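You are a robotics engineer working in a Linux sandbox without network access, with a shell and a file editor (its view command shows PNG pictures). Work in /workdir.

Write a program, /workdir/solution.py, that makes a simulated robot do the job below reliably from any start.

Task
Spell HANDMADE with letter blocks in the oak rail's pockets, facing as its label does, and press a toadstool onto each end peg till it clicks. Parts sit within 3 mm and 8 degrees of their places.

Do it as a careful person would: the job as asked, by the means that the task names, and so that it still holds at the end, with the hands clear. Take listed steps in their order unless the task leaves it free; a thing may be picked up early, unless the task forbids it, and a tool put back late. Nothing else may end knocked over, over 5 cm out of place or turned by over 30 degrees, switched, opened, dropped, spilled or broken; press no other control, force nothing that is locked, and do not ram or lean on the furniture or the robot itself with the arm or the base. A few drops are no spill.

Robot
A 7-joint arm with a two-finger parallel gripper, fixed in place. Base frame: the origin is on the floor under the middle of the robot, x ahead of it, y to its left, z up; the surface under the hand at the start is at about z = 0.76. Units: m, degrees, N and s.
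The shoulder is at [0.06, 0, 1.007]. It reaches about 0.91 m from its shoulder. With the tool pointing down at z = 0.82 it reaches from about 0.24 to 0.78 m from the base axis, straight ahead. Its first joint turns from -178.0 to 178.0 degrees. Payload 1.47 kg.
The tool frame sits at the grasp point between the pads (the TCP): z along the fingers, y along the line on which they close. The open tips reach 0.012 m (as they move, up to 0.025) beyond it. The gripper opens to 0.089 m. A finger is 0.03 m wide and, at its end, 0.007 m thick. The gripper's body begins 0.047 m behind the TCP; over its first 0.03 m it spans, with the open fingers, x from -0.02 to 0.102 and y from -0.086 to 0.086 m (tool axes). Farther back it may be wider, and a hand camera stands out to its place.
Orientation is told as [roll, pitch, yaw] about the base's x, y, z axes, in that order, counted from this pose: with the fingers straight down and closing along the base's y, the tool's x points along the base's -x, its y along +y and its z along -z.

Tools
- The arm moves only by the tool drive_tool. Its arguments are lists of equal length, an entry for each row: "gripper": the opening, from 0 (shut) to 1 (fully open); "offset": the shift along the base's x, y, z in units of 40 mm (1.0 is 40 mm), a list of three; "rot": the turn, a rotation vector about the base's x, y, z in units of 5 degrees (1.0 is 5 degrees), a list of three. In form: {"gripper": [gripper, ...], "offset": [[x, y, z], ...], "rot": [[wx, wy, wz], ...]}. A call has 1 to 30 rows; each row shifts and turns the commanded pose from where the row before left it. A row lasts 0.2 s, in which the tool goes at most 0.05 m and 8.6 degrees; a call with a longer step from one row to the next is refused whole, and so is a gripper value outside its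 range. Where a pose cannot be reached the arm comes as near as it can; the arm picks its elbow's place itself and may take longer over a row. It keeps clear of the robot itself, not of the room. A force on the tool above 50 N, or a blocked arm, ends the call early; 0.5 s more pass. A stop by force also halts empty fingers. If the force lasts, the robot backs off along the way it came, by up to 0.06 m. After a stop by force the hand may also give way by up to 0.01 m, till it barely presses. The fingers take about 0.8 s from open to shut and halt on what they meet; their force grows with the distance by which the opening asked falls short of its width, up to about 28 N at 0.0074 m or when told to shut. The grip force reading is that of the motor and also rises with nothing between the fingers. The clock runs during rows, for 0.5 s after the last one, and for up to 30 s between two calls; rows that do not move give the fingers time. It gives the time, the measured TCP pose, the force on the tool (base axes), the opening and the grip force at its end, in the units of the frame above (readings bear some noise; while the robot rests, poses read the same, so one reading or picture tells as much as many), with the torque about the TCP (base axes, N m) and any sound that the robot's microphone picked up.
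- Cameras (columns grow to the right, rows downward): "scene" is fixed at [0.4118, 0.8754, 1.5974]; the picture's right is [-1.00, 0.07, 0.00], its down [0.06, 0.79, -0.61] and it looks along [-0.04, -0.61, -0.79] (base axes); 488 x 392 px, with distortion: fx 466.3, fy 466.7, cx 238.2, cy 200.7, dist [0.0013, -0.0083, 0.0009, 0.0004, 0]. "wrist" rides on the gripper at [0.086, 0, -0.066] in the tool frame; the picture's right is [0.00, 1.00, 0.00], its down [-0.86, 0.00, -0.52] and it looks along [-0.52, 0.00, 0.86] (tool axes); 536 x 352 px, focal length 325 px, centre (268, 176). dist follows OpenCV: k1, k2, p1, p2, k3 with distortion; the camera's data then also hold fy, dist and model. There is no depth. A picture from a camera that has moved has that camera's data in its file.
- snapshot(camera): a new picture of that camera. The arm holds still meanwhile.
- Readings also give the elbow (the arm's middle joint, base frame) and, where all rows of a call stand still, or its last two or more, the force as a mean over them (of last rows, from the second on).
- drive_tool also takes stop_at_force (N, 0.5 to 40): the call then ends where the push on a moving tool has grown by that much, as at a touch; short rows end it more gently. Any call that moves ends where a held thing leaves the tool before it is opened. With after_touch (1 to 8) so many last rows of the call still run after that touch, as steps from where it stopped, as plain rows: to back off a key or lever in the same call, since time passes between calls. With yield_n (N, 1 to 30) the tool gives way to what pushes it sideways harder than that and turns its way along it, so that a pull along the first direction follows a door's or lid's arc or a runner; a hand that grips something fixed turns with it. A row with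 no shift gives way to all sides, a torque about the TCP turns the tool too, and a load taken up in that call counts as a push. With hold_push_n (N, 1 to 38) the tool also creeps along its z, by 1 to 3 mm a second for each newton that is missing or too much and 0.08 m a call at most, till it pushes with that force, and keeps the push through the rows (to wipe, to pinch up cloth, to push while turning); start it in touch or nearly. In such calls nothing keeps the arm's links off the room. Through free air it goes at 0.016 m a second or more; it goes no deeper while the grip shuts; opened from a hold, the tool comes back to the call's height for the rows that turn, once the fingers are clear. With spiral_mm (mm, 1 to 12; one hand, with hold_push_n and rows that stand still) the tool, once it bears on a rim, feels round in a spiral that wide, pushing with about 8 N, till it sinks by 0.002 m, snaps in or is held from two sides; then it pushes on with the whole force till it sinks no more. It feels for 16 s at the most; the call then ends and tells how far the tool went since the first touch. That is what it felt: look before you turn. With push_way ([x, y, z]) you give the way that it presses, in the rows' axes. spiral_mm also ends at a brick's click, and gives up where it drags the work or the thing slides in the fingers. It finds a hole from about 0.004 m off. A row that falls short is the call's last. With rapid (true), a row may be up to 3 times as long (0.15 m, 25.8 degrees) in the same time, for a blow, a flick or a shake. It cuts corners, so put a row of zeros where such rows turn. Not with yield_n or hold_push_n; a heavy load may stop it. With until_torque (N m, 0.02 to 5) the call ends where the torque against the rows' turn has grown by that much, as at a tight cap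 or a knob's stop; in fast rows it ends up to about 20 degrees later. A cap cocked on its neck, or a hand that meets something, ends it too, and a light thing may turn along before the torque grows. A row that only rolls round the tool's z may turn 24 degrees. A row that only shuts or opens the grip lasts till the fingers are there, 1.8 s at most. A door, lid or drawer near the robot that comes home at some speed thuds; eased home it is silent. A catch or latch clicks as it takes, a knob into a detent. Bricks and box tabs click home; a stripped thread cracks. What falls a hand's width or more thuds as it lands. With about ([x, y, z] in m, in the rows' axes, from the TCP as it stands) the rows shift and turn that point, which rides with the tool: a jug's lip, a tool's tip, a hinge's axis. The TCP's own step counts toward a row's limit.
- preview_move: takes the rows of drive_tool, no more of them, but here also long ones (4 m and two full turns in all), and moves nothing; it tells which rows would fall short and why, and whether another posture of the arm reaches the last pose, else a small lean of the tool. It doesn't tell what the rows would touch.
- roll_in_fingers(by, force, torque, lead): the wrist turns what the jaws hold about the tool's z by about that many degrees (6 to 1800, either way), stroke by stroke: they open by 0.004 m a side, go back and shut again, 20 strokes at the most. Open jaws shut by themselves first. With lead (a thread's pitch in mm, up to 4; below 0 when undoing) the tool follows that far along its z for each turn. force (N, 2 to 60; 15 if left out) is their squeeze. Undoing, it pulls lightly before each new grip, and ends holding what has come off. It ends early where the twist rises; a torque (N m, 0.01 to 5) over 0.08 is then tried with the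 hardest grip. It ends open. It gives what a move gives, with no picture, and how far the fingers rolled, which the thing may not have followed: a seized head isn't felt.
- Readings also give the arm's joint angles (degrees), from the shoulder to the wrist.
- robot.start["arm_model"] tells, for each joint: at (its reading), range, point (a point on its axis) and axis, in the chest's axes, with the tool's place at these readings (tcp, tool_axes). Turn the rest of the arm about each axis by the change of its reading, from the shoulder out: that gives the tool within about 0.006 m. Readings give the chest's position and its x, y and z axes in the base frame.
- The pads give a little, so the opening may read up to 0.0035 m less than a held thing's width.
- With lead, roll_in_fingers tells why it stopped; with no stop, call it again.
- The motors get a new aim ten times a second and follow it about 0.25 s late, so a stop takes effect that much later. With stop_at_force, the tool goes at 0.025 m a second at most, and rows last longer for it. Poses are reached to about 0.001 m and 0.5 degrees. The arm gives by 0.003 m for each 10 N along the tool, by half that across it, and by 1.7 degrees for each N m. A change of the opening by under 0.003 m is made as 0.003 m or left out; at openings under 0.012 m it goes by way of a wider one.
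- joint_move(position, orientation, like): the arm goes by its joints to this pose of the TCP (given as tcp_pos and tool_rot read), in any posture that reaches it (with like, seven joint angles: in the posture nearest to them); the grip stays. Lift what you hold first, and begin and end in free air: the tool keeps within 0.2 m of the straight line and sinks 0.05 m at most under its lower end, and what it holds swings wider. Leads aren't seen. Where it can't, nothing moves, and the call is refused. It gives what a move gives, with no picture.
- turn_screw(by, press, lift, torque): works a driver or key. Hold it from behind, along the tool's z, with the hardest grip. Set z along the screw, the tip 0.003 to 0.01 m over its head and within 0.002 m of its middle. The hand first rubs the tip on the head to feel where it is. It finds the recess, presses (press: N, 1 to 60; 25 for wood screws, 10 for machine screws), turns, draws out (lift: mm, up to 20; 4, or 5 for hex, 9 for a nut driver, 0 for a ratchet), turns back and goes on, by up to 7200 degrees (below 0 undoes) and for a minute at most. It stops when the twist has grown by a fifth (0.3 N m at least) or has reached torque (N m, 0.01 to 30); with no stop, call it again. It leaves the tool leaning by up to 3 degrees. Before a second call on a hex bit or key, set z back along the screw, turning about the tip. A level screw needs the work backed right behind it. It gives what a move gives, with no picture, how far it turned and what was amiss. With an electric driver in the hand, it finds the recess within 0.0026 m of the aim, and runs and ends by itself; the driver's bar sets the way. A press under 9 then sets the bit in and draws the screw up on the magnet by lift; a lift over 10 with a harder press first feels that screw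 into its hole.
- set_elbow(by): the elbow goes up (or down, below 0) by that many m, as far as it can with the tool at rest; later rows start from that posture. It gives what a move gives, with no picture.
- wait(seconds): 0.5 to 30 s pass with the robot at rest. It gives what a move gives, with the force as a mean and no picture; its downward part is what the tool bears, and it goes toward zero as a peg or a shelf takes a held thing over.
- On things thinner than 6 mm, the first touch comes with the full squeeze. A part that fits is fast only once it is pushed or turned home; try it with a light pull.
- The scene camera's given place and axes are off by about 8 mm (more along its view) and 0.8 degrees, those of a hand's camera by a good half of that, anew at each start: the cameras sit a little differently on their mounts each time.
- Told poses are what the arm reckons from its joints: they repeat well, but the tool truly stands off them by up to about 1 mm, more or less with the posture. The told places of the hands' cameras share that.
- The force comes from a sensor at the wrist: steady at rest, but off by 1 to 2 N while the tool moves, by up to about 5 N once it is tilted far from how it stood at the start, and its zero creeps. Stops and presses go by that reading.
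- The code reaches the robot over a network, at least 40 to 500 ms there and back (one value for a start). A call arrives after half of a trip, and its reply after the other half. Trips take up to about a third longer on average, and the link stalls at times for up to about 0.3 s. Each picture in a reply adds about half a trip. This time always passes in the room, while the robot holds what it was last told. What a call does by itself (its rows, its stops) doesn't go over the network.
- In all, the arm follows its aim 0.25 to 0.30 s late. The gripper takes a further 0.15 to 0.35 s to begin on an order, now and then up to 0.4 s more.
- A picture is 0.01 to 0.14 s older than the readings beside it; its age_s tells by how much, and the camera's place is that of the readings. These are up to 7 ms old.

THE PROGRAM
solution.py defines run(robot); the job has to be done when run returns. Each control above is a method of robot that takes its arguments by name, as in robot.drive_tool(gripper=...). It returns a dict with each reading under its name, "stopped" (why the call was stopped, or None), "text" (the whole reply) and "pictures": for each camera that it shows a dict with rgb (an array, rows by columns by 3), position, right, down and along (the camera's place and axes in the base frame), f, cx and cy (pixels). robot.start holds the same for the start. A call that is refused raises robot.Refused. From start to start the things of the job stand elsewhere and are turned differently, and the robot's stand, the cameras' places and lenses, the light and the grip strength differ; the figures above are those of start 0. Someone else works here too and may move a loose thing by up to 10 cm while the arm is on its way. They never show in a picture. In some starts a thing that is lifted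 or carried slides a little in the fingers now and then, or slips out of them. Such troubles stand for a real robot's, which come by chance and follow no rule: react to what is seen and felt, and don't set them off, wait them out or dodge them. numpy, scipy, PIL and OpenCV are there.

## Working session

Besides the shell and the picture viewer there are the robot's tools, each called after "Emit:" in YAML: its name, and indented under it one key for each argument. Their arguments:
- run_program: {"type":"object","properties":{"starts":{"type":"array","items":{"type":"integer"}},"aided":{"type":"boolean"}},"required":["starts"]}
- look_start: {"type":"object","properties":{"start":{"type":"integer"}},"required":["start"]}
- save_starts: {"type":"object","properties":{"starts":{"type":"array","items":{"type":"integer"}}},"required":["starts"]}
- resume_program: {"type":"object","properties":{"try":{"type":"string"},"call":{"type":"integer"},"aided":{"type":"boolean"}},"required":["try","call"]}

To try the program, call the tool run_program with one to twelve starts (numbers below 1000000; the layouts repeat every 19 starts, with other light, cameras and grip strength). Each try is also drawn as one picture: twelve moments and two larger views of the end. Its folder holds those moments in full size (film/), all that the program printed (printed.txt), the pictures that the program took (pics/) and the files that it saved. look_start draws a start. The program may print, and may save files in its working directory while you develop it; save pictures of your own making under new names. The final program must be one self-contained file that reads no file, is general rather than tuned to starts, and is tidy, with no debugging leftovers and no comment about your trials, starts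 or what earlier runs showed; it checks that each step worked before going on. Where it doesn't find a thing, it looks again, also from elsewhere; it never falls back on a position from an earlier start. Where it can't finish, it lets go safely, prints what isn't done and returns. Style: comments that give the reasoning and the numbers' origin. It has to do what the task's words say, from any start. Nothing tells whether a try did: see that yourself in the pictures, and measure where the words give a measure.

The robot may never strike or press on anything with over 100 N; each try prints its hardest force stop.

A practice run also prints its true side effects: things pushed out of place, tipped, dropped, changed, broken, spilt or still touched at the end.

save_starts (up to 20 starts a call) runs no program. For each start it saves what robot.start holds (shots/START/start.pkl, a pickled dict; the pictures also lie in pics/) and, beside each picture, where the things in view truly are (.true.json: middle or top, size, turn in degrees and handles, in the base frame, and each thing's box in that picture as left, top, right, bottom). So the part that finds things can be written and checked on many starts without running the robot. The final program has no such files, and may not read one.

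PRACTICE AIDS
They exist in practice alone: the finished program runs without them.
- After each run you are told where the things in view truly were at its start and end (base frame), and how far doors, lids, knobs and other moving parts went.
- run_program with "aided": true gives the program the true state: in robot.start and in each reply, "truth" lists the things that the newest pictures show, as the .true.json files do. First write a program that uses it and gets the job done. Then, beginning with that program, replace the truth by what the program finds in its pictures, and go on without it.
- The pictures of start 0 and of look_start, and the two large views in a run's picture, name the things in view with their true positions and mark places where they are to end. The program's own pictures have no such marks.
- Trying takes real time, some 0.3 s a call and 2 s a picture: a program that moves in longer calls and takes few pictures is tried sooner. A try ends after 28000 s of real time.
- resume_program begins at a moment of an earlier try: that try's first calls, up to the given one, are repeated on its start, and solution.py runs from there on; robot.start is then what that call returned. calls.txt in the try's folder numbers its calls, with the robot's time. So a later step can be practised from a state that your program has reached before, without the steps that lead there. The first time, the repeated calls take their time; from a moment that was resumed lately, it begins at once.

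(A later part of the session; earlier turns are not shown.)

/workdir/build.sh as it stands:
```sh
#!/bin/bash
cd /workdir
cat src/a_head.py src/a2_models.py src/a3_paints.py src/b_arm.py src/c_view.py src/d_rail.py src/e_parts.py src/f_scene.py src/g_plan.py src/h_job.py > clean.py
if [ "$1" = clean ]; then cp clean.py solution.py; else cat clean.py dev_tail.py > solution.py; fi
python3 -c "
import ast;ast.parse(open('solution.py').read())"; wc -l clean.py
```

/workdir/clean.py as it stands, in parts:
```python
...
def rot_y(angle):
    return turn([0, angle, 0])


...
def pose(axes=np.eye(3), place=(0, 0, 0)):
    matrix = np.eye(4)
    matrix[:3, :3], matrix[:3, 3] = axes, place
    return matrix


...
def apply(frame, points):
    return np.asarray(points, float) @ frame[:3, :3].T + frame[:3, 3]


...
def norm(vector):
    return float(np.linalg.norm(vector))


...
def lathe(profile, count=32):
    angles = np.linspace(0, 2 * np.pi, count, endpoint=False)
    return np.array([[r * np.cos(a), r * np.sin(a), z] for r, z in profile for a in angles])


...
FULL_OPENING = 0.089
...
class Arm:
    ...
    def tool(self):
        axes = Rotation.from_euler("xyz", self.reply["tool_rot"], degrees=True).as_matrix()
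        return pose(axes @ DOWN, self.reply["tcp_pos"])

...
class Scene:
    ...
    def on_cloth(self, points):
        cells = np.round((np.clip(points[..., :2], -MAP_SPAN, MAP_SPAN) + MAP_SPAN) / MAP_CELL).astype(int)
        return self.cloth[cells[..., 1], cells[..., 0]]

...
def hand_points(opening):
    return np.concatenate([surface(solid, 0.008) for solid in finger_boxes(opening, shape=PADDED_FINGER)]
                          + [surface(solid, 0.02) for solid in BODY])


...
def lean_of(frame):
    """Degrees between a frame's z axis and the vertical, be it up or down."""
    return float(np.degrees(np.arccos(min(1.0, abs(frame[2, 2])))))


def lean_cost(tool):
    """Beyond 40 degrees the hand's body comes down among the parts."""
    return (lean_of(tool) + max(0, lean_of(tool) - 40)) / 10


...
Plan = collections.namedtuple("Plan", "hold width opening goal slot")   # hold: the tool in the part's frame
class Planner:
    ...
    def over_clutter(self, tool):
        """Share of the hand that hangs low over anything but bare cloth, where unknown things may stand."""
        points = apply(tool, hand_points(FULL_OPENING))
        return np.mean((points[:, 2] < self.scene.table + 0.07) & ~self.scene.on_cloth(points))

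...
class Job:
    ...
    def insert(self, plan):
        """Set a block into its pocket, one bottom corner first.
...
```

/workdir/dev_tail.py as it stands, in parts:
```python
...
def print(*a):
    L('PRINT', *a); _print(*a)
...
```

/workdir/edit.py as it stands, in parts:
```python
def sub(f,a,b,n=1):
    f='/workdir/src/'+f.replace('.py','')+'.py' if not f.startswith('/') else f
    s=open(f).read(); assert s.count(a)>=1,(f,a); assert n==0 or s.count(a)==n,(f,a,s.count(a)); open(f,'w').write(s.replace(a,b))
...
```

```bash
cd /workdir && cat src/f_scene.py && cat fault_toad.py && cat dev_tail.py && cat edit.py
```

```text
# ---------------------------------------------------------------- what is known of the table

MAP_SPAN, MAP_CELL = 1.0, 0.005      # the map of bare cloth, about the robot's base
CLOSE = 0.26                         # from nearer than this a part is over 40 px tall


# agreeing: for each of the rail's own edge points; crosswise: the same for its short edges alone;
# worth: the points of rail and seated parts that agree, less twice those that don't.
RailFit = collections.namedtuple("RailFit", "frame agreeing crosswise worth")


class Part:
    def __init__(self, kind, frame):
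        self.kind, self.frame = kind, frame
        self.slot = None             # its index in SLOTS while it sits there
        self.distance = np.inf       # of the camera that last measured it
        self.readings = np.zeros((len(FLIPS), len(FACES), 2))
        self.seen_in = None          # the last view that bore it out

    def read(self, view, others):
        """Add what a picture shows of the letters, and turn the frame the way that they speak for."""
        if self.kind != TOADSTOOL:
            self.readings += read_letters(view, self.kind, self.frame, others)
            best = int(letter_evidence(self.readings).argmax())
            # Two flips in a row make the one whose index is the XOR of theirs.
            self.frame, self.readings = self.frame @ FLIPS[best], self.readings[best ^ np.arange(len(FLIPS))]

    @property
    def facing_known(self):
        evidence = letter_evidence(self.readings)
        return self.kind == TOADSTOOL or (evidence[0] > 0.15 and evidence[0] - evidence[1:].max() > 0.3)


class Scene:
    """The rail and the parts, kept up to date by every picture of the wrist camera."""

    def __init__(self, arm):
        self.arm = arm
        self.mount = np.eye(4)
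        self.table = TABLE_Z
        self.rail = None
        self.rail_lost = False
        self.parts = []
        self.strays = []             # (kind, place) of parts that have gone missing and not been looked for yet
        self.failed_grasps = []      # tool poses, since the last grasp that worked
        self.held = None             # the part in the fingers
        self.in_hand = None          # and its pose in the tool's frame
        self.cloth = np.zeros((2 * round(MAP_SPAN / MAP_CELL) + 1,) * 2, bool)

    def seated(self, slot):
        return next((part for part in self.parts if part.slot == slot), None)

    def loose(self, kind):
        return [part for part in self.parts if part.kind == kind and part.slot is None]

    def lacks(self, kind):
        return sum(part.kind == kind for part in self.parts) < max(1, sum(wanted == kind for wanted, _ in SLOTS))

    def lose(self, part):
        self.parts.remove(part)
        self.strays.append((part.kind, part.frame[:3, 3]))

    def let_go(self):
        """The held part has left the fingers, and has to be looked for."""
        self.held.frame = self.arm.tool @ self.in_hand
        self.lose(self.held)
        self.held = None

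    def solids(self, *without):
        return [solid for part in self.parts if part not in without for solid in solids(part.kind, part.frame)]

    def obstacles(self, *without):
        return [rail_box(self.rail)] + self.solids(*without)

    def on_cloth(self, points):
        cells = np.round((np.clip(points[..., :2], -MAP_SPAN, MAP_SPAN) + MAP_SPAN) / MAP_CELL).astype(int)
        return self.cloth[cells[..., 1], cells[..., 0]]

    def picture(self):
        picture = self.arm.robot.snapshot(camera="wrist")["pictures"]["wrist"]
        if self.held:
            self.held.frame = self.arm.tool @ self.in_hand
        return View(picture, self.mount, finger_boxes(self.arm.width, self.arm.tool))

    def look(self):
        view = self.picture()
        if self.held:
            self.follow_held(view)
        self.follow_rail(view)
        self.follow_parts(view)
        return view

    def move_rail(self, rail):
        for part in self.parts:
            if part.slot is not None:
                part.frame = rail @ inverse(self.rail) @ part.frame
        self.rail = rail

    def fit_rail(self, views, guess, reaches):
        """Refit the rail by its own edges and by those of the parts that sit in it."""
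        seated = [(part, inverse(self.rail) @ part.frame) for part in self.parts if part.slot is not None]
        loose = self.solids(*(part for part, _ in seated))

        def measure(rail, reach):
            boxes = [solids(part.kind, rail @ place) for part, place in seated]
            edges = [rail_edges(view, rail, reach, sum(boxes, loose)) for view in views]
            for view, (k, (part, place)) in itertools.product(views, enumerate(seated)):
                others = sum(boxes[:k] + boxes[k + 1:], loose + [rail_box(rail)])
                edges += part_edges(view, part.kind, rail @ place, reach, others)
            return edges

        guess = pose(guess[:3, :3], [*guess[:2, 3], self.table + RAIL[2]])
        rail, edges = fit(guess, measure, freedom((3, 3, 0.4), (0.01, 0.01, 0.7)), reaches)
        agreeing = np.concatenate([e.agreeing() for e in edges[:len(views)]])
        along, across = abs(np.concatenate([e.gradients for e in edges[:len(views)]]) @ rail[:3, :2]).T
        return RailFit(pose(rot_z(heading(rail[:3, 0])), rail[:3, 3]), agreeing, agreeing[along > across],
                       sum(3 * e.agreeing().sum() - 2 * len(e.points) for e in edges))

    def follow_rail(self, view):
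        """The rail lies loose, and the arm's own error differs from pose to pose, so near views refit it."""
        rail, agreeing, crosswise, _ = self.fit_rail([view], self.rail, (7, 5, 3, 2))
        near = box_distance(view.place, rail_box(self.rail)) < 0.2
        # A short piece of the rail tells its place just there, which is of use only with the hand over it.
        overhead = (abs(apply(inverse(self.rail), self.arm.tool[:3, 3])[:2]) < RAIL[:2] / 2 + 0.02).all()
        # A slide along the rail leaves its long edges where they were.
        slid = overhead and self.held and len(crosswise) >= 10 and crosswise.mean() < 0.45
        if slid or (len(agreeing) > 40 and agreeing.mean() < 0.4):
            self.rail_lost = True
        elif near and len(agreeing) > (20 if overhead else 70) and agreeing.mean() > 0.65:
            self.move_rail(rail)

    def fit_held(self, view, guess, shifts, turns):
        return fit_part([view], self.held.kind, guess, freedom(shifts, turns), (7, 5, 3, 2),
                        self.obstacles(self.held), self.arm.tool[:3, :3])

    def take(self, part):
        """Note how the part sits in the fingers while it still stands where it was: its height is known."""
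        if part.kind == TOADSTOOL:      # it is SUNK no longer
            part.frame = shifted(part.frame, UP * max(0, self.table - apply(part.frame, CAP_HULL)[:, 2].min()))
        self.held, self.in_hand = part, inverse(self.arm.tool) @ part.frame
        view = self.picture()
        # The closing jaws have centred and squared it.
        closing = self.in_hand[:3, abs(self.in_hand[1, :3]).argmax()]
        squared = np.eye(3) if part.kind == TOADSTOOL else levelling(closing, np.sign(closing[1]) * np.eye(3)[1])
        guess = self.arm.tool @ pose(squared @ self.in_hand[:3, :3], self.in_hand[:3, 3] * [1, 0, 1])
        part.frame, share, _ = self.fit_held(view, guess, (2.5, 1.5, 0.2), (0.2, 0.2, 0.3))
        self.in_hand = inverse(self.arm.tool) @ part.frame
        return share > GOOD_FIT or cover(view, part.kind, part.frame, self.obstacles(part))[1] > 0.35

    def follow_held(self, view):
        """Measure the held part anew: it may have slid or swung between the pads."""
        part, tool, covering = self.held, self.arm.tool, Covering([view], self.held.kind)
        axes, place = self.in_hand[:3, :3], self.in_hand[:3, 3]

        def merit(fitted):
            """Agreeing edges, and a letter where it belongs: a swing hardly changes a block's outline.

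            Most holds stay as they are, so a swing or a slide has to explain clearly more."""
            frame, share, count = fitted
            letter = 0 if part.kind == TOADSTOOL else letter_evidence(read_letters(view, part.kind, frame)).max()
            change = inverse(tool) @ frame
            swing, slide = norm(turn_of(change[:3, :3] @ axes.T)), abs(change[2, 3] - place[2])
            return share ** 3 * count * np.exp(3 * letter) / (1 + swing / 60 + 0.25 * ramp(slide, 0, 0.0015))

        def guess(slide):
            swung = [tool @ pose(rot_y(swing) @ axes, place + [0, 0, slide]) for swing in range(-24, 25, 4)]
            lettered = [frame for start in swung for frame in on_letter(view, part.kind, start)]
            across = (shifted(start, x * tool[:3, 0]) for start in swung[::2] for x in np.arange(-4, 5) * 0.003)
            return covering.best(lettered or list(across), 1)[0]

        kept, fits = self.fit_held(view, part.frame, (2, 1.5, 0.3), (0.1, 0.3, 0.1)), []
        # Where the fingers leave only one edge in view (some 40 points), many poses would fit it.
        if kept[1] < 0.75 or kept[2] > 45:
            # The distance along the fingers is what a picture tells least well, so each one gets its own guess.
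            starts = [part.frame, *map(guess, np.arange(-0.009, 0.0241, 0.003))]
            fits = [self.fit_held(view, start, (2, 1.5, 2), (0.2, 2, 0.3)) for start in starts]
        part.frame = max([kept] + [fitted for fitted in fits if fitted[1] > GOOD_FIT], key=merit)[0]
        self.in_hand = inverse(tool) @ part.frame

    def foot_height(self):
        """How far the held part's lowest point is over the rail's top."""
        return apply(self.arm.tool @ self.in_hand, hull_points(self.held.kind))[:, 2].min() - self.rail[2, 3]

    def foot_touches(self, height):
        """A touch tells the held part's distance from the camera better than a picture does."""
        frame = self.arm.tool @ self.in_hand
        sight = apply(frame, [0, 0, -BLOCK[2] / 2]) - apply(self.arm.tool, CAMERA)
        self.in_hand = inverse(self.arm.tool) @ shifted(frame, sight * (height - self.foot_height()) / sight[2])

    def follow_parts(self, view):
        for part in [p for p in self.parts if p is not self.held]:
            others = self.obstacles(part)
            shown, painted = cover(view, part.kind, part.frame, others)
            distance = norm(part.frame[:3, 3] - view.place)
            if shown < 0.5 or distance > 0.45 or (part.slot is not None and self.rail_lost):
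                continue
            frame, share, count = fit_part([view], part.kind, part.frame, ON_TABLE, (6, 4, 3, 2), others)
            if share > GOOD_FIT and count > 25:
                if part.slot is None and (distance < part.distance or (distance < CLOSE and shown > 0.9)):
                    part.frame, part.distance = frame, distance
                part.seen_in = view
                part.read(view, others)
            elif part.slot is not None:
                # Something unknown may lean over it; it is gone only if what lies behind it shows,
                # and then most likely with the whole rail.
                if painted < 0.25 and sum(cover(view, part.kind, part.frame, others, paint)[1]
                                          for paint in ("wood", "cloth")) > 0.4:
                    self.lose(part)
                    self.rail_lost = True
            elif painted < 0.25 or (distance < CLOSE and shown > 0.9 and share < 0.45):
                self.lose(part)
        for kind, frame in standing_parts(view, self.table, self.obstacles()):
            # A lying toadstool can pass for a standing one: where a grasp has failed, one picture isn't enough.
            if all(norm((frame - other)[:2, 3]) > 0.02 for other in [p.frame for p in self.parts] + self.failed_grasps):
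                self.add(kind, frame, [view])
        bare = view.paint("cloth") * view.uncovered()
        ahead = view.flatten(bare, pose(place=UP * self.table), [MAP_SPAN] * 2, MAP_CELL) > 0.5
        # Far off the cloth is seen too flatly to be mapped.
        cells = np.arange(len(ahead)) * MAP_CELL - MAP_SPAN
        self.cloth |= ahead & (np.hypot(cells - view.place[0], cells[:, None] - view.place[1]) < 0.45)

    def identify(self, kind, views, place):
        """Add the part of this kind that the pictures show near a place, however it lies."""
        others = self.solids()
        patches = [min(paint_patches(view, kind, self.table, others), key=lambda p: norm(p - place), default=None)
                   for view in views]
        seen = [(view, p) for view, p in zip(views, patches) if p is not None and norm(p - place) < 0.06]
        if not seen:
            return
        frame, share = any_pose(views, kind, crossing(*zip(*seen)), others, self.rail)
        flat = resting(kind, levelled(frame[:3, :3]), frame[:3, 3], self.table)
        if norm((flat - frame)[:3, 3]) < 0.003 and turn_between(flat, frame) < 7:
            frame, share, _ = fit_part(views, kind, flat, ON_TABLE, (5, 4, 3, 2), self.obstacles())
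        painted = max(cover(view, kind, frame, self.obstacles())[1] for view in views)
        if share > GOOD_FIT and painted > {TOADSTOOL: 0.65, "M": 0.35}.get(kind, 0.45):
            self.add(kind, frame, views)

    def add(self, kind, frame, views):
        part = Part(kind, frame)
        for view in views:
            part.distance = min(part.distance, norm(frame[:3, 3] - view.place))
            part.read(view, self.obstacles())
        # It may be in its place already; a toadstool that hasn't clicked stands up to 3 mm higher.
        for slot, (wanted, seat) in enumerate(SLOTS):
            off = inverse(self.rail @ seat) @ part.frame
            if wanted == kind and not self.seated(slot) and norm(off[:3, 3]) < 0.004 and off[2, 2] > 0.995:
                part.slot = slot
        self.parts.append(part)



# ================= fault injection: drops =================
_rng = None
_ONLY = [8, 9]
_drops = collections.Counter()
_drive3 = Arm.drive
def _dropping(arm, offsets, turns, **k):
    global _rng
    job = _state['job']; sc = job.scene
    if _rng is None: _rng = np.random.default_rng(int(abs(sum(job.robot.start['tcp_pos'])) * 1e4) + 1)
    if sc.held and not k and len(offsets) > 9 and arm.tool[2, 3] > 0.89 and _drops[_state['slot']] < 2 and angle_between((arm.tool @ sc.in_hand)[:3, 2], UP) < 25:
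        _drops[_state['slot']] += 1
        n = int(_rng.integers(0, len(offsets) - 3))
        L('DROP', sc.held.kind, 'row', n, 'of', len(offsets))
        g = [0.0] * n + [(arm.width + 0.012) / FULL_OPENING] * 4
        arm.reply = arm.robot.drive_tool(gripper=g, offset=offsets[:n + 4], rot=turns[:n + 4])
        arm.reply = arm.robot.drive_tool(gripper=[0.0], offset=[[0, 0, 0]], rot=[[0, 0, 0]])
        return 'left'
    return _drive3(arm, offsets, turns, **k)
Arm.drive = _dropping
def _work(self):
    self.attempt('rail', self.survey)
    for _ in range(3):
        for slot in _ONLY:
            _state['slot'] = slot
            for _ in range(TRIES):
                if self.done(slot) or not self.attempt(SLOTS[slot][0], self.fill, slot): break
    self.attempt('table', self.round_up); self.tidy()
    _print('RESULT', [self.done(s) for s in _ONLY])
Job.work = _work
Job.finish = lambda self: self.put_back()


# ================= development logging =================
import pickle, time, traceback
_log = open('log.txt', 'w'); _pics = []
np.set_printoptions(suppress=True, precision=2, linewidth=220)
_NAMES = {'red':'H','blue':'A','green':'N','orange':'D','purple':'M','pink':'E','teal':'F','black':'W','wooden':'toadstool'}
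_print = print
_state = {}
def L(*a):
    _print(*a, file=_log, flush=True)
def print(*a):
    L('PRINT', *a); _print(*a)
def _rel(frame):
    sc = _state['job'].scene
    f = inverse(sc.rail) @ frame if sc.rail is not None else frame
    return '%s%s' % (np.round(f[:3, 3] * 1000, 1), np.round(turn_of(f[:3, :3]), 1))
def _wrap(cls, name, before=None, after=None):
    f = getattr(cls, name)
    def g(self, *a, **k):
        if before: before(self, *a, **k)
        r = f(self, *a, **k)
        if after: after(self, r, *a, **k)
        return r
    setattr(cls, name, g)
def _drove(arm, r, offsets, turns, **k):
    sc = _state['job'].scene; rp = arm.reply; _state['calls'] += 1
    extra = [l for l in rp['text'].split('\n') if l.startswith(('heard', 'out of'))]
    L('    go t=%.1f n=%d %s' % (rp['time'], len(offsets), k or ''), 'tcp', np.round(arm.tool[:3, 3] * 1000, 1), 'F', rp['wrist_force'], 'w', rp['gripper_width'], 'J', np.round(rp['joint angles'])[[2, 4, 6]].astype(int),
      ('held ' + _rel(arm.tool @ sc.in_hand)) if sc.held else '', (r or '')[:110], *extra)
_drive = Arm.drive
def _drive2(arm, offsets, turns, **k):
    r = 'RAISED'
    try:
        r = _drive(arm, offsets, turns, **k); return r
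    finally: _drove(arm, r, offsets, turns, **k)
Arm.drive = _drive2
class _Robot:
    def __init__(s, r): s._r = r
    def __getattr__(s, n): return getattr(s._r, n)
    def snapshot(s, camera):
        r = s._r.snapshot(camera=camera); _state['truth'] = r.get('truth', [])
        job = _state['job']; sc = job.scene
        p = dict(r['pictures'][camera]); p['rgb'] = cv2.imencode('.png', np.asarray(p['rgb']))[1]
        _pics.append(dict(camera=camera, pic=p, truth=r.get('truth'), tool=job.arm.tool, width=job.arm.width, mount=sc.mount, rail=sc.rail,
                          parts=[(q.kind, q.frame, q.slot, q is sc.held) for q in sc.parts], in_hand=sc.in_hand))
        L('  PIC', len(_pics) - 1, camera)
        return r
def _true(kind, frame):
    c = [t for t in _state.get('truth') or [] if ('letter' in t['name'] or 'toad' in t['name']) and _NAMES[t['name'].split()[0]] == kind]
    if not c: return ''
    t = min(c, key=lambda t: norm(t['centre'] - frame[:3, 3]))
    return 'err %s yaw %.0f/%.0f tilt %.0f/%s' % (np.round((frame[:3, 3] - t['centre']) * 1000, 1), heading(frame[:3, 0]), t['yaw'], angle_between(frame[:3, 2], UP), t.get('tilt'))
def _parts(sc):
    for p in sc.parts:
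        e = letter_evidence(p.readings)
        L('   part', p.kind, p.slot, _rel(p.frame), 'margin %.2f' % (e[0] - e[1:].max()), 'd %.2f' % p.distance)
def _railfit(sc, r, views, guess, reaches):
    L('    railfit', _rel(r[0]), 'share %.2f n %d cross %.2f n %d worth %d' % (r[1].sum() / max(len(r[1]), 1), len(r[1]), r[2].sum() / max(len(r[2]), 1), len(r[2]), r[3]))
_wrap(Scene, 'fit_rail', after=_railfit)
def _held_before(sc, view): _state['ih'] = sc.in_hand
def _held(sc, r, view):
    d = sc.in_hand[:3, 3] - _state['ih'][:3, 3]
    L('    held', sc.held.kind, 'slid', np.round(d * 1000, 1), np.round(turn_of(sc.in_hand[:3, :3] @ _state['ih'][:3, :3].T), 1), 'share %.2f' % _state['share'].get(sc.held.frame.tobytes(), -1), _true(sc.held.kind, sc.held.frame))
_state['share'] = {}
_wrap(Scene, 'fit_held', after=lambda sc, r, *a: _state['share'].update({r[0].tobytes(): r[1]}))
_wrap(Scene, 'follow_held', _held_before, _held)
_wrap(Scene, 'take', lambda sc, part: _state.update(ih=inverse(sc.arm.tool) @ part.frame), _held)
def _fp_before(sc, view): _state['before'] = list(sc.parts)
def _fp(sc, r, view):
    for p in _state['before']:
        if p not in sc.parts: L('    GONE', p.kind, p.slot, _rel(p.frame))
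    for p in sc.parts:
        if p not in _state['before']: L('    NEW', p.kind, _rel(p.frame))
_wrap(Scene, 'follow_parts', _fp_before, _fp)
_wrap(Job, 'survey', after=lambda j, r: (L('SURVEY rail', j.scene.rail[:3, 3] * 1000, heading(j.scene.rail[:3, 0]), 'mount', j.scene.mount[:3, 3] * 1000, turn_of(j.scene.mount[:3, :3])), _parts(j.scene)))
_wrap(Job, 'fill', before=lambda j, slot: L('FILL', slot, SLOTS[slot][0], 'cpu %.0f' % time.process_time()))
_wrap(Job, 'pick', before=lambda j, part, plan: L(' PICK', part.kind, _rel(part.frame), 'lean %.0f->%.0f' % (lean_of(part.frame @ plan.hold), lean_of(plan.goal @ plan.hold)), 'w', plan.width, plan.opening, 'tilt %.0f->%.0f' % (angle_between(part.frame[:3, 2], UP), angle_between(plan.goal[:3, 2], UP)), 'goal', _rel(plan.goal), plan.slot, 'cpu %.0f' % time.process_time()))
for _n in ('insert', 'press_on', 'set_down', 'release', 'search', 'find_rail_again', 'inspect', 'press_on_top', 'examine', 'put_back', 'straighten', 'restore'):
    if hasattr(Job, _n): _wrap(Job, _n, before=lambda j, *a, _n=_n, **k: L(' ' + _n.upper()))
_fit_part = fit_part
def fit_part(views, kind, frame, sigma, reaches=(4, 3, 2), *a, **k):
    r = _fit_part(views, kind, frame, sigma, reaches, *a, **k)
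    import sys
    who = sys._getframe(1).f_code.co_name
    if who in ('release',): L('   FIT', who, kind, _rel(r[0]), 'moved', np.round((r[0] - frame)[:3, 3] * 1000, 1), 'share %.2f n %d' % r[1:], _true(kind, r[0]))
    return r
def _added(sc, r, kind, frame, views):
    p = sc.parts[-1]
    if len(views) > 1: L('    IDENTIFIED', kind, p.slot, _rel(p.frame), _true(kind, p.frame))
_wrap(Scene, 'add', after=_added)
_wrap(Arm, 'could_go', after=lambda a, r, *f: r or L('    refused', np.round(a.polar(f[1]), 2)))
_wrap(Job, '__init__', after=lambda j, r, robot: _state.update(job=j, calls=0))
_run = run
def run(robot):
    try:
        _run(_Robot(robot))
    except Exception:
        L(traceback.format_exc()); _print(traceback.format_exc()[-600:])
    L('END cpu %.0f' % time.process_time()); _parts(_state['job'].scene)
    pickle.dump(_pics, open('pics.pkl', 'wb'))
def sub(f,a,b,n=1):
    f='/workdir/src/'+f.replace('.py','')+'.py' if not f.startswith('/') else f
    s=open(f).read(); assert s.count(a)>=1,(f,a); assert n==0 or s.count(a)==n,(f,a,s.count(a)); open(f,'w').write(s.replace(a,b))
def between(f,a,b,new):
    f='/workdir/src/'+f.replace('.py','')+'.py' if not f.startswith('/') else f
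    s=open(f).read(); i=s.index(a); j=s.index(b,i+1) if b else len(s); open(f,'w').write(s[:i]+new+s[j:])
```

```bash
cd /workdir && cat src/a_head.py src/a2_models.py src/b_arm.py; ls runs | tail -20
```

```text
"""Spell HANDMADE in the oak rail and press a toadstool onto each of its end pegs.

The scene camera gives the rail's rough place. Wrist pictures from all sides then give its exact
pose, the wrist camera's true mount and the parts, by fitting models to their edges. Each part is
measured again before it is grasped, in the fingers and after it is let go. Blocks go in by touch,
toadstools till they click. What has been moved, or has slipped and tumbled, is looked for anew.

Units are metres, degrees and newtons; poses are 4 x 4 matrices in the robot's base frame.
"""

import collections
import contextlib
import functools
import itertools

import cv2
import numpy as np
from scipy.spatial.transform import Rotation

# ---------------------------------------------------------------- geometry helpers

UP = np.array([0.0, 0.0, 1.0])
DOWN = np.diag([-1.0, 1.0, -1.0])   # tool axes at roll = pitch = yaw = 0


def turn(vector):
    """Rotation matrix of a rotation vector given in degrees."""
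    return cv2.Rodrigues(np.radians(np.asarray(vector, float)))[0]


def turn_of(matrix):
    return Rotation.from_matrix(matrix).as_rotvec(degrees=True)


def rot_x(angle):
    return turn([angle, 0, 0])


def rot_y(angle):
    return turn([0, angle, 0])


def rot_z(angle):
    return turn([0, 0, angle])


def pose(axes=np.eye(3), place=(0, 0, 0)):
    matrix = np.eye(4)
    matrix[:3, :3], matrix[:3, 3] = axes, place
    return matrix


def inverse(frame):
    return pose(frame[:3, :3].T, -frame[:3, :3].T @ frame[:3, 3])


def apply(frame, points):
    return np.asarray(points, float) @ frame[:3, :3].T + frame[:3, 3]


def shifted(frame, by):
    return pose(frame[:3, :3], frame[:3, 3] + by)


def norm(vector):
    return float(np.linalg.norm(vector))


def unit(vectors):
    return vectors / np.maximum(np.linalg.norm(vectors, axis=-1, keepdims=True), 1e-12)


def heading(vector):
    return float(np.degrees(np.arctan2(vector[1], vector[0])))


def angle_between(a, b):
    return float(np.degrees(np.arccos(np.clip(unit(a) @ unit(b), -1, 1))))


def turn_between(a, b):
    """Degrees by which one frame is turned against another."""
    return norm(turn_of(a[:3, :3].T @ b[:3, :3]))


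def levelling(axis, goal):
    """The shortest turn that takes one direction into another."""
    return turn(unit(np.cross(axis, goal)) * angle_between(axis, goal))


# ---------------------------------------------------------------- the things of the job
# Sizes are in metres and are the parts' own, measured from close-up pictures.

WORD = "HANDMADE"
TOADSTOOL = "toadstool"
TABLE_Z = 0.76                               # from the task; the survey refines it

# Rail frame: middle of its top face, x in reading direction, the label on the -y side.
RAIL = np.array([0.46, 0.07, 0.04])
POCKET = np.array([0.0356, 0.0236, 0.012])
POCKET_X = (np.arange(8) - 3.5) * 0.044
PEG_X, PEG_HEIGHT = (-0.203, 0.203), 0.011

# Block frame: its middle, z up, the front letter on the -y face. Edges are eased by about 1 mm.
BLOCK = np.array([0.034, 0.022, 0.05])
CORNERS = np.array(list(itertools.product((-1, 1), repeat=3)))
BLOCK_HULL = np.concatenate([CORNERS * (BLOCK / 2 - 0.0009 * (1 - axis)) for axis in np.eye(3)])

# Toadstool frame: half way up its axis. The cap is a short drum, from its rim up to its dome.
CAP_RADIUS, FOOT_RADIUS, NECK_RADIUS, TOADSTOOL_HEIGHT = 0.019, 0.0113, 0.0096, 0.047
RIM_Z, DOME_Z, TOP_Z = 0.001, 0.0062, 0.0232
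SUNK = 0.004      # on its head it settles this far into the cloth, and it comes up again when it is gripped

# The ten places as (kind, pose in the rail's frame), in the order of the task.
SLOTS = [(letter, pose(place=[x, 0, BLOCK[2] / 2 - POCKET[2]])) for letter, x in zip(WORD, POCKET_X)]
SLOTS += [(TOADSTOOL, pose(place=[x, 0, TOADSTOOL_HEIGHT / 2])) for x in PEG_X]


def lathe(profile, count=32):
    angles = np.linspace(0, 2 * np.pi, count, endpoint=False)
    return np.array([[r * np.cos(a), r * np.sin(a), z] for r, z in profile for a in angles])


CAP_PROFILE = [(CAP_RADIUS, RIM_Z)] + [(CAP_RADIUS * np.cos(a), DOME_Z + (TOP_Z - DOME_Z) * np.sin(a))
                                       for a in np.radians([0, 12, 24, 36, 48, 60, 72, 86])]
CAP_HULL = lathe(CAP_PROFILE)
STEM_HULL = lathe([(FOOT_RADIUS - 0.0008, -TOADSTOOL_HEIGHT / 2), (FOOT_RADIUS, 0.0008 - TOADSTOOL_HEIGHT / 2),
                   (NECK_RADIUS, RIM_Z)])


def block_skin():
    """Points spread over the painted surface, and for each its outward normal times its area."""
    cells = (np.arange(6) + 0.5) / 6 - 0.5
    spots = list(itertools.product(range(3), (-1, 1), cells, cells))
    return (np.array([np.roll([side / 2, u, v], axis) * BLOCK for axis, side, u, v in spots]),
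            np.array([np.roll([side, 0, 0], axis) * BLOCK.prod() / BLOCK[axis] / 36 for axis, side, _, _ in spots]))


def lathe_skin(profile):
    rings = lathe(profile, 20).reshape(-1, 20, 3)
    a, b = rings[:-1], rings[1:]
    c, d = np.roll(a, -1, axis=1), np.roll(b, -1, axis=1)
    return ((a + b + c + d) / 4).reshape(-1, 3), (np.cross(d - a, b - c) / 2).reshape(-1, 3)


SKINS = collections.defaultdict(block_skin, {
    TOADSTOOL: lathe_skin([(NECK_RADIUS, RIM_Z)] + CAP_PROFILE),
    "stem": lathe_skin([(0, -TOADSTOOL_HEIGHT / 2), *zip(np.linspace(FOOT_RADIUS, NECK_RADIUS, 5),
                                                         np.linspace(-TOADSTOOL_HEIGHT / 2, RIM_Z, 5))])})


def box(low, high, frame=np.eye(4)):
    """A solid as (frame at its middle, half sizes)."""
    low, high = np.minimum(low, high), np.maximum(low, high)
    return frame @ pose(place=(low + high) / 2), (high - low) / 2


def rail_box(rail):
    return box([-RAIL[0] / 2, -RAIL[1] / 2, -RAIL[2]], [RAIL[0] / 2, RAIL[1] / 2, 0], rail)


def solids(kind, frame):
    if kind != TOADSTOOL:
        return [(frame, BLOCK / 2)]
    # Three turned boxes come near enough to the round cap.
    side, top = 0.8 * CAP_RADIUS, TOADSTOOL_HEIGHT / 2
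    cap = [box([-side, -side, RIM_Z], [side, side, top - 0.003], frame @ pose(rot_z(a))) for a in (0, 30, 60)]
    return cap + [box([-0.009, -0.009, -top], [0.009, 0.009, top], frame)]


def hull_points(kind):
    """The points that a part can rest on."""
    if kind != TOADSTOOL:
        return BLOCK_HULL
    return np.minimum(np.concatenate([CAP_HULL, STEM_HULL]), [1, 1, TOP_Z - SUNK])


def fingertip(opening):
    """How far the tips stand beyond the TCP: they swing on 55 mm links (25 mm shut, 12 mm open)."""
    return 0.0255 - 0.055 + np.sqrt(0.055 ** 2 - (opening / 2 - 0.009) ** 2)


# Tip, shank, knuckle and link of a finger as (thickness, from, to behind the tip).
FINGER = ((0.007, 0, 0.018), (0.0125, 0.018, 0.040), (0.021, 0.040, 0.055), (0.04, 0.055, 0.09))
# The same with its steps filled in, since an edge that passes close by would catch on them.
PADDED_FINGER = ((0.008, 0, 0.007), (0.0125, 0.007, 0.022), (0.017, 0.022, 0.036), (0.021, 0.036, 0.055),
                 (0.04, 0.055, 0.09))


def finger_boxes(opening, tool=np.eye(4), shape=FINGER):
    tip = fingertip(opening)
    return [box([-0.015, side * opening / 2, tip - far], [0.015, side * (opening / 2 + thick), tip - near], tool)
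            for side in (-1, 1) for thick, near, far in shape]


# ---------------------------------------------------------------- the arm

FULL_OPENING = 0.089
CAMERA = np.array([0.086, 0, -0.066])   # its place on the tool; it looks 31.2 degrees off the fingers
ROW_SHIFT, ROW_TURN = 0.045, 8.0   # a little under the limits of a row (0.05 m, 8.6 degrees)


class Trouble(Exception):
    """A step didn't work out; the part is looked for and tried again."""


class Stuck(Trouble):
    """Trying again at once wouldn't help; it may once other parts are out of the way."""


class FellShort(Trouble):
    """The arm couldn't follow its rows."""


class Arm:
    """Moves the tool, and knows where it can go."""

    def __init__(self, robot):
        self.robot = robot
        self.reply = robot.start
        self.opening = FULL_OPENING
        self.clicks = 0
        # Link lengths from the arm's own model: points 1, 3, 5 are shoulder, elbow and wrist.
        model = robot.start["arm_model"]
        points, last_axis = np.array(model["point"]), np.array(model["axis"][6])
        self.shoulder = points[1] + robot.start["chest position"]
        self.stretch = norm(points[3] - points[1]) + norm(points[5] - points[3])
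        hand = np.array(model["tcp"]) - points[5]
        self.hand_length = abs(hand @ last_axis)
        self.hand_offset = norm(np.cross(hand, last_axis))

    @property
    def tool(self):
        axes = Rotation.from_euler("xyz", self.reply["tool_rot"], degrees=True).as_matrix()
        return pose(axes @ DOWN, self.reply["tcp_pos"])

    @property
    def width(self):
        return self.reply["gripper_width"]

    @property
    def push(self):
        return norm(self.reply["wrist_force"])

    def polar(self, frame):
        """A pose as radius, bearing, height, lean (2) and twist about the shoulder's axis.

        The last joint has its stops where the twist is 0 or -360, so paths that are
        straight in these numbers neither cross the stops nor cut in toward the base."""
        offset = frame[:3, 3] - self.shoulder
        bearing = heading(offset)
        axes = rot_z(-bearing) @ frame[:3, :3]
        lean = levelling(-UP, axes[:, 2])
        twist = heading((lean.T @ axes @ DOWN)[:, 0]) % 360 - 360
        return np.array([norm(offset[:2]), bearing, frame[2, 3], *turn_of(lean)[:2], twist])

    def from_polar(self, numbers):
        radius, bearing, height, lean_x, lean_y, twist = numbers
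        place = self.shoulder * [1, 1, 0] + rot_z(bearing) @ [radius, 0, height]
        return pose(rot_z(bearing) @ turn([lean_x, lean_y, 0]) @ rot_z(twist) @ DOWN, place)

    def slack(self, frame):
        """Distance from the shoulder to the wrist, and how much of the stretch that leaves."""
        along = frame[:3, 2]
        flange = frame[:3, 3] - self.hand_length * along - self.shoulder
        axial = flange @ along
        span = np.hypot(axial, norm(flange - axial * along) - self.hand_offset)
        return span, self.stretch - span

    def reaches(self, frame, spare=0.008):
        span, left = self.slack(frame)
        radius, _, _, _, _, twist = self.polar(frame)
        return left > spare and span > 0.19 and radius > 0.2 and -338 < twist < -22

    def rows(self, here, frames, step, spin_step=ROW_TURN):
        """Rows that lead from one pose through the others."""
        offsets, turns = [], []
        for goal in frames:
            a, b = self.polar(here), self.polar(goal)
            count = max(1, int(norm(goal[:3, 3] - here[:3, 3]) / step))
            while True:
                way = [here] + [self.from_polar(a + (b - a) * k / count) for k in range(1, count)] + [goal]
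                shifts = [q[:3, 3] - p[:3, 3] for p, q in zip(way, way[1:])]
                spins = [turn_of(q[:3, :3] @ p[:3, :3].T) for p, q in zip(way, way[1:])]
                if max(map(norm, shifts)) <= step and max(map(norm, spins)) <= spin_step:
                    break
                count += 1
            offsets += [(shift / 0.04).tolist() for shift in shifts]
            turns += [(spin / 5).tolist() for spin in spins]
            here = goal
        return offsets, turns

    def drive(self, offsets, turns, **options):
        grip = [float(np.clip(self.opening / FULL_OPENING, 0, 1))] * len(offsets)
        self.reply = self.robot.drive_tool(gripper=grip, offset=offsets, rot=turns, **options)
        self.clicks += "snap" in self.reply["text"] or "click" in self.reply["text"]
        if "out of reach" in self.reply["text"] or "robot's body" in str(self.reply["stopped"]):
            raise FellShort("the arm couldn't go all the way")
        return self.reply["stopped"]

    def go(self, *frames, opening=None, step=ROW_SHIFT, **options):
        """Move through the poses and come to rest; returns None, or why the move ended early.

        Rows count from the pose that was read, so a move also makes up for the last one's error."""
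        if opening is not None:
            self.opening = opening
        offsets, turns = (rows + [[0, 0, 0]] for rows in self.rows(self.tool, frames, step))
        for first in range(0, len(offsets), 30):
            stopped = self.drive(offsets[first:first + 30], turns[first:first + 30], **options)
            if stopped:
                return stopped
        return None

    def nudge(self, by):
        """Shift the commanded pose; against something firm, that changes the push instead of the place."""
        self.drive([(by / 4 / 0.04).tolist()] * 4, [[0, 0, 0]] * 4)

    def grip(self, opening):
        self.opening = opening
        self.drive([[0, 0, 0]], [[0, 0, 0]])

    def straighten(self):
        """Take the posture that `polar` and `slack` reckon with: elbow up, last joint half way between its stops."""
        bearing = float(self.polar(self.tool)[1])
        for radius in (0.42, 0.42, 0.5, 0.35):
            goal = self.from_polar([radius, bearing, TABLE_Z + 0.32, 0, 0, -180])
            angles = Rotation.from_matrix(goal[:3, :3] @ DOWN).as_euler("xyz", degrees=True)
            try:
                self.reply = self.robot.joint_move(position=goal[:3, 3].tolist(), orientation=angles.tolist(),
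                                                   like=[bearing, -11, 0, 110, 0, 81, 0])
                return
            except self.robot.Refused:
                # With the elbow far out to one side, the hand would swing too wide on the way.
                self.reply = self.robot.set_elbow(by=0.3)

    def could_go(self, *frames):
        """Asks the robot, which also knows its joints' stops and its own body."""
        offsets, turns = self.rows(self.tool, frames, 0.15, 25.0)
        if len(offsets) > 30:
            return False
        try:
            reply = self.robot.preview_move(gripper=[1.0] * len(offsets), offset=offsets, rot=turns)
        except self.robot.Refused:
            return False
        return "row" not in str(reply.get("would fall short"))


def camera_aim(target, bearing, pitch, distance):
    """Tool pose that puts the target in the middle of the wrist picture.

    The camera looks toward `bearing`, `pitch` degrees off straight down."""
    axes = rot_z(bearing) @ DOWN @ rot_y(31.2 - pitch)
    sight = axes @ [-0.518, 0, 0.855]
    return pose(axes, np.asarray(target) - distance * sight - axes @ CAMERA)


032_start1006
032_start1007
032_start1008
032_start1009
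032_start1010
032_start1011
033_start1007
034_start1007
035_start1007
036_start1007
037_start1007
038_start1007
039_start10
039_start12
039_start13
039_start2
039_start4
039_start5
039_start8
039_start9
```

```bash
cd /workdir && python3 - <<'E'
from edit import sub
sub('g_plan', '''    def over_clutter(self, tool):
        """Share of the hand that hangs low over anything but bare cloth, where unknown things may stand."""
        points = apply(tool, hand_points(FULL_OPENING))
        return np.mean((points[:, 2] < self.scene.table + 0.07) & ~self.scene.on_cloth(points))
''', '''    def clutter_cost(self, tool):
        """For the share of the hand that hangs low over anything but bare cloth, where unknown things may stand.

        Away from the fingertips it counts more: the part and what it hides are not bare cloth either."""
        points = apply(tool, hand_points(FULL_OPENING)[::3])
        low = (points[:, 2] < self.scene.table + 0.07) & ~self.scene.on_cloth(points)
        return np.mean(low * np.where(np.linalg.norm((points - tool[:3, 3])[:, :2], axis=1) > 0.06, 60, 10))
''')
sub('g_plan', "cost += 10 * self.over_clutter(tool) + sum(", "cost += self.clutter_cost(tool) + sum(")
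sub('g_plan', '''        disc = lathe([(0.012, 0), (0.026, 0), (0.04, 0)], 12)
''', '''        disc = lathe([(0.012, 0), (0.026, 0), (0.04, 0)], 12)
        around = lathe([(0.07, 0), (0.10, 0), (0.13, 0), (0.16, 0)], 16)      # as far as a leaning hand hangs low
''')
sub('g_plan', '''100 * np.maximum(0, 0.075 - room)
''', '''100 * np.maximum(0, 0.075 - room)
        costs += 6 * np.mean(~self.scene.on_cloth(spots[:, None] + around), axis=1)
''')
sub('g_plan', '''                    extra = spot_cost + lean_cost(goal @ hold) + weight * abs(np.sin(np.radians(off)))
                    options.append((cost + extra, Plan(hold, width, opening, goal, None)))
''', '''                    extra = lean_cost(goal @ hold) + self.clutter_cost(goal @ hold)
                    extra += spot_cost + weight * abs(np.sin(np.radians(off)))
                    options.append((cost + extra, Plan(hold, width, opening, goal, None)))
''')
E
./build.sh && python3 - <<'E'
import sys; sys.path.insert(0,'/workdir')
import clean as c, numpy as np, time
p=c.hand_points(c.FULL_OPENING); print(p.shape)
t=c.pose(c.DOWN,[0.4,0,0.79])
q=c.apply(t,p); low=q[:,2]<0.83
d=np.linalg.norm((q-t[:3,3])[:,:2],axis=1)
print(low.mean(), (low&(d>0.06)).mean())
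for lean in (30,45,55,70):
    t=c.pose(c.rot_y(lean)@c.DOWN,[0.4,0,0.79]); q=c.apply(t,p); low=q[:,2]<0.83
    d=np.linalg.norm((q-t[:3,3])[:,:2],axis=1); print(lean, low.mean(), (low&(d>0.06)).mean(), q[:,2].min(), d[low].max())
E
grep -n "PICK\|PRINT\|DROP" runs/039_start9/log.txt | cut -c1-220 | head -40
```

```text
2061 clean.py
(1142, 3)
0.30472854640980734 0.06304728546409807
30 0.38353765323992994 0.11033274956217162 0.7716669509047362 0.09254323017032137
45 0.4816112084063047 0.2119089316987741 0.7705482507348967 0.11869599685508138
55 0.5691768826619965 0.3073555166374781 0.7705378932073269 0.14914603831422596
70 0.7224168126094571 0.46234676007005254 0.7716263054698828 0.23562302177649422
53: PICK toadstool [-278.8    8.1  -16.5][ 0.  -0.  44.6] lean 0->0 w 0.038 0.054 tilt 0->0 goal [-203.     0.    23.5][ 0.  0. 20.] 8 cpu 15
58:PRINT toadstool: things aren't as they were last seen
73: PICK toadstool [-370.    56.6  -21.1][ -91.5 -155.     0. ] lean 65->35 w 0.022 0.038 tilt 180->80 goal [-314.2   -0.5  -21.5][ 89.8  11.3 -85.9] None cpu 20
99: PICK toadstool [-310.6   -1.1  -21.8][ 81.8   9.3 -90.3] lean 15->57 w 0.038 0.054 tilt 72->0 goal [-269.8 -162.7  -16.5][  -0.   -0. -150.] None cpu 23
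125: PICK toadstool [-273.5 -161.3  -16.6][   0.     0.  -150.2] lean 0->0 w 0.038 0.054 tilt 0->0 goal [-203.     0.    23.5][  0.   0. -40.] 8 cpu 25
135:DROP toadstool row 8 of 15
136:PRINT toadstool: it slipped out of the fingers
151: PICK toadstool [-235.8 -137.4  -21.2][-139.3 -114.     0. ] lean 45->55 w 0.022 0.038 tilt 180->80 goal [-240.8 -154.4  -21.6][-69.9  39.6 -15.9] None cpu 30
177: PICK toadstool [-236.5 -154.   -21.5][-78.2  43.1 -14.2] lean 0->9 w 0.038 0.054 tilt 89->80 goal [-248.9 -164.6  -21.6][-51.7 -94.6 126.9] None cpu 35
203: PICK toadstool [-249.7 -163.2  -21.6][ -56.4 -104.2  118.8] lean 40->49 w 0.038 0.054 tilt 89->0 goal [-248.5 -164.1  -16.6][0. 0. 0.] None cpu 37
229: PICK toadstool [326.8 -80.2 -16.6][-0.  -0.  44.4] lean 0->0 w 0.038 0.054 tilt 0->0 goal [203.   -0.   23.5][  0.   0. 120.] 9 cpu 40
239:DROP toadstool row 3 of 11
240:PRINT toadstool: it slipped out of the fingers
247: PICK toadstool [279.8 -32.4 -16.6][-0.  -0.  44.4] lean 0->0 w 0.038 0.054 tilt 0->0 goal [203.   -0.   23.5][  -0.   -0. -160.] 9 cpu 42
257:DROP toadstool row 16 of 27
258:PRINT toadstool: it slipped out of the fingers
273: PICK toadstool [279.5  58.8 -20.4][  22.8 -178.5    0. ] lean 40->60 w 0.022 0.038 tilt 180->80 goal [379.5  97.8 -21.5][ 33.4 -82.  -78.2] None cpu 47
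299: PICK toadstool [379.5  98.6 -21.3][ 38.2 -88.1 -73.1] lean 40->48 w 0.038 0.054 tilt 88->0 goal [379.2  97.9 -16.5][  0.   0. 180.] None cpu 50
304:PRINT toadstool: things aren't as they were last seen
319: PICK toadstool [380.   98.1 -20.3][ 71.4 -83.4 -94.2] lean 55->38 w 0.038 0.054 tilt 93->0 goal [379.8  97.6 -16.5][  0.   0. 180.] None cpu 53
327:PRINT toadstool: the fingers didn't close on it as they should
330: PICK toadstool [380.1  97.6 -20.4][ 71.3 -83.7 -94.4] lean 30->63 w 0.038 0.054 tilt 93->0 goal [380.   97.5 -16.5][  0.   0. 180.] None cpu 54
335:PRINT toadstool: things aren't as they were last seen
350: PICK toadstool [380.2  98.  -19.9][ 68.1 -84.9 -91.4] lean 5->8 w 0.022 0.038 tilt 93->80 goal [379.9  97.6 -21.5][65.5 50.3 44.4] None cpu 59
365:PRINT toadstool: something is in the way
403: PICK toadstool [-316.3    3.2  -20.3][-144.4 -107.5    0. ] lean 45->55 w 0.022 0.038 tilt 180->80 goal [-366.9 -165.9  -21.2][ -72.6  -73.  -118.4] None cpu 67
429: PICK toadstool [-244.3 -166.2  -16.1][-0.   0.   0.2] lean 0->0 w 0.038 0.054 tilt 0->0 goal [-203.     0.    23.5][  0.   0. -40.] 8 cpu 70
462: PICK toadstool [-367.2 -169.3  -21.6][ -68.1  -68.  -123. ] lean 35->39 w 0.038 0.054 tilt 74->0 goal [-368.5 -168.6  -16.6][ 0.  0. -0.] None cpu 72
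488: PICK toadstool [-368.9 -169.2  -16.5][ 0.  0. -0.] lean 0->0 w 0.038 0.054 tilt 0->0 goal [203.    0.   23.5][  0.   0. -80.] 9 cpu 74
```

```bash
cd /workdir && python3 - <<'E'
from edit import sub
sub('g_plan', '''        """For the share of the hand that hangs low over anything but bare cloth, where unknown things may stand.

        Away from the fingertips it counts more: the part and what it hides are not bare cloth either."""
        points = apply(tool, hand_points(FULL_OPENING)[::3])
        low = (points[:, 2] < self.scene.table + 0.07) & ~self.scene.on_cloth(points)
        return np.mean(low * np.where(np.linalg.norm((points - tool[:3, 3])[:, :2], axis=1) > 0.06, 60, 10))
''', '''        """For the share of the hand that hangs low over anything but bare cloth, where unknown things may stand.

        The more the hand leans, the lower it hangs. Right by the tips, most of that is just the part itself."""
        points = apply(tool, hand_points(FULL_OPENING)[::3])
        low = (points[:, 2] < self.scene.table + 0.07) & ~self.scene.on_cloth(points)
        aside = np.linalg.norm((points - tool[:3, 3])[:, :2], axis=1) > 0.05
        return np.mean(low * (10 + aside * lean_of(tool)))
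''')
E
./build.sh && cat fault_toad.py >> solution.py; awk 'length>120' clean.py
```

```text
2062 clean.py
```

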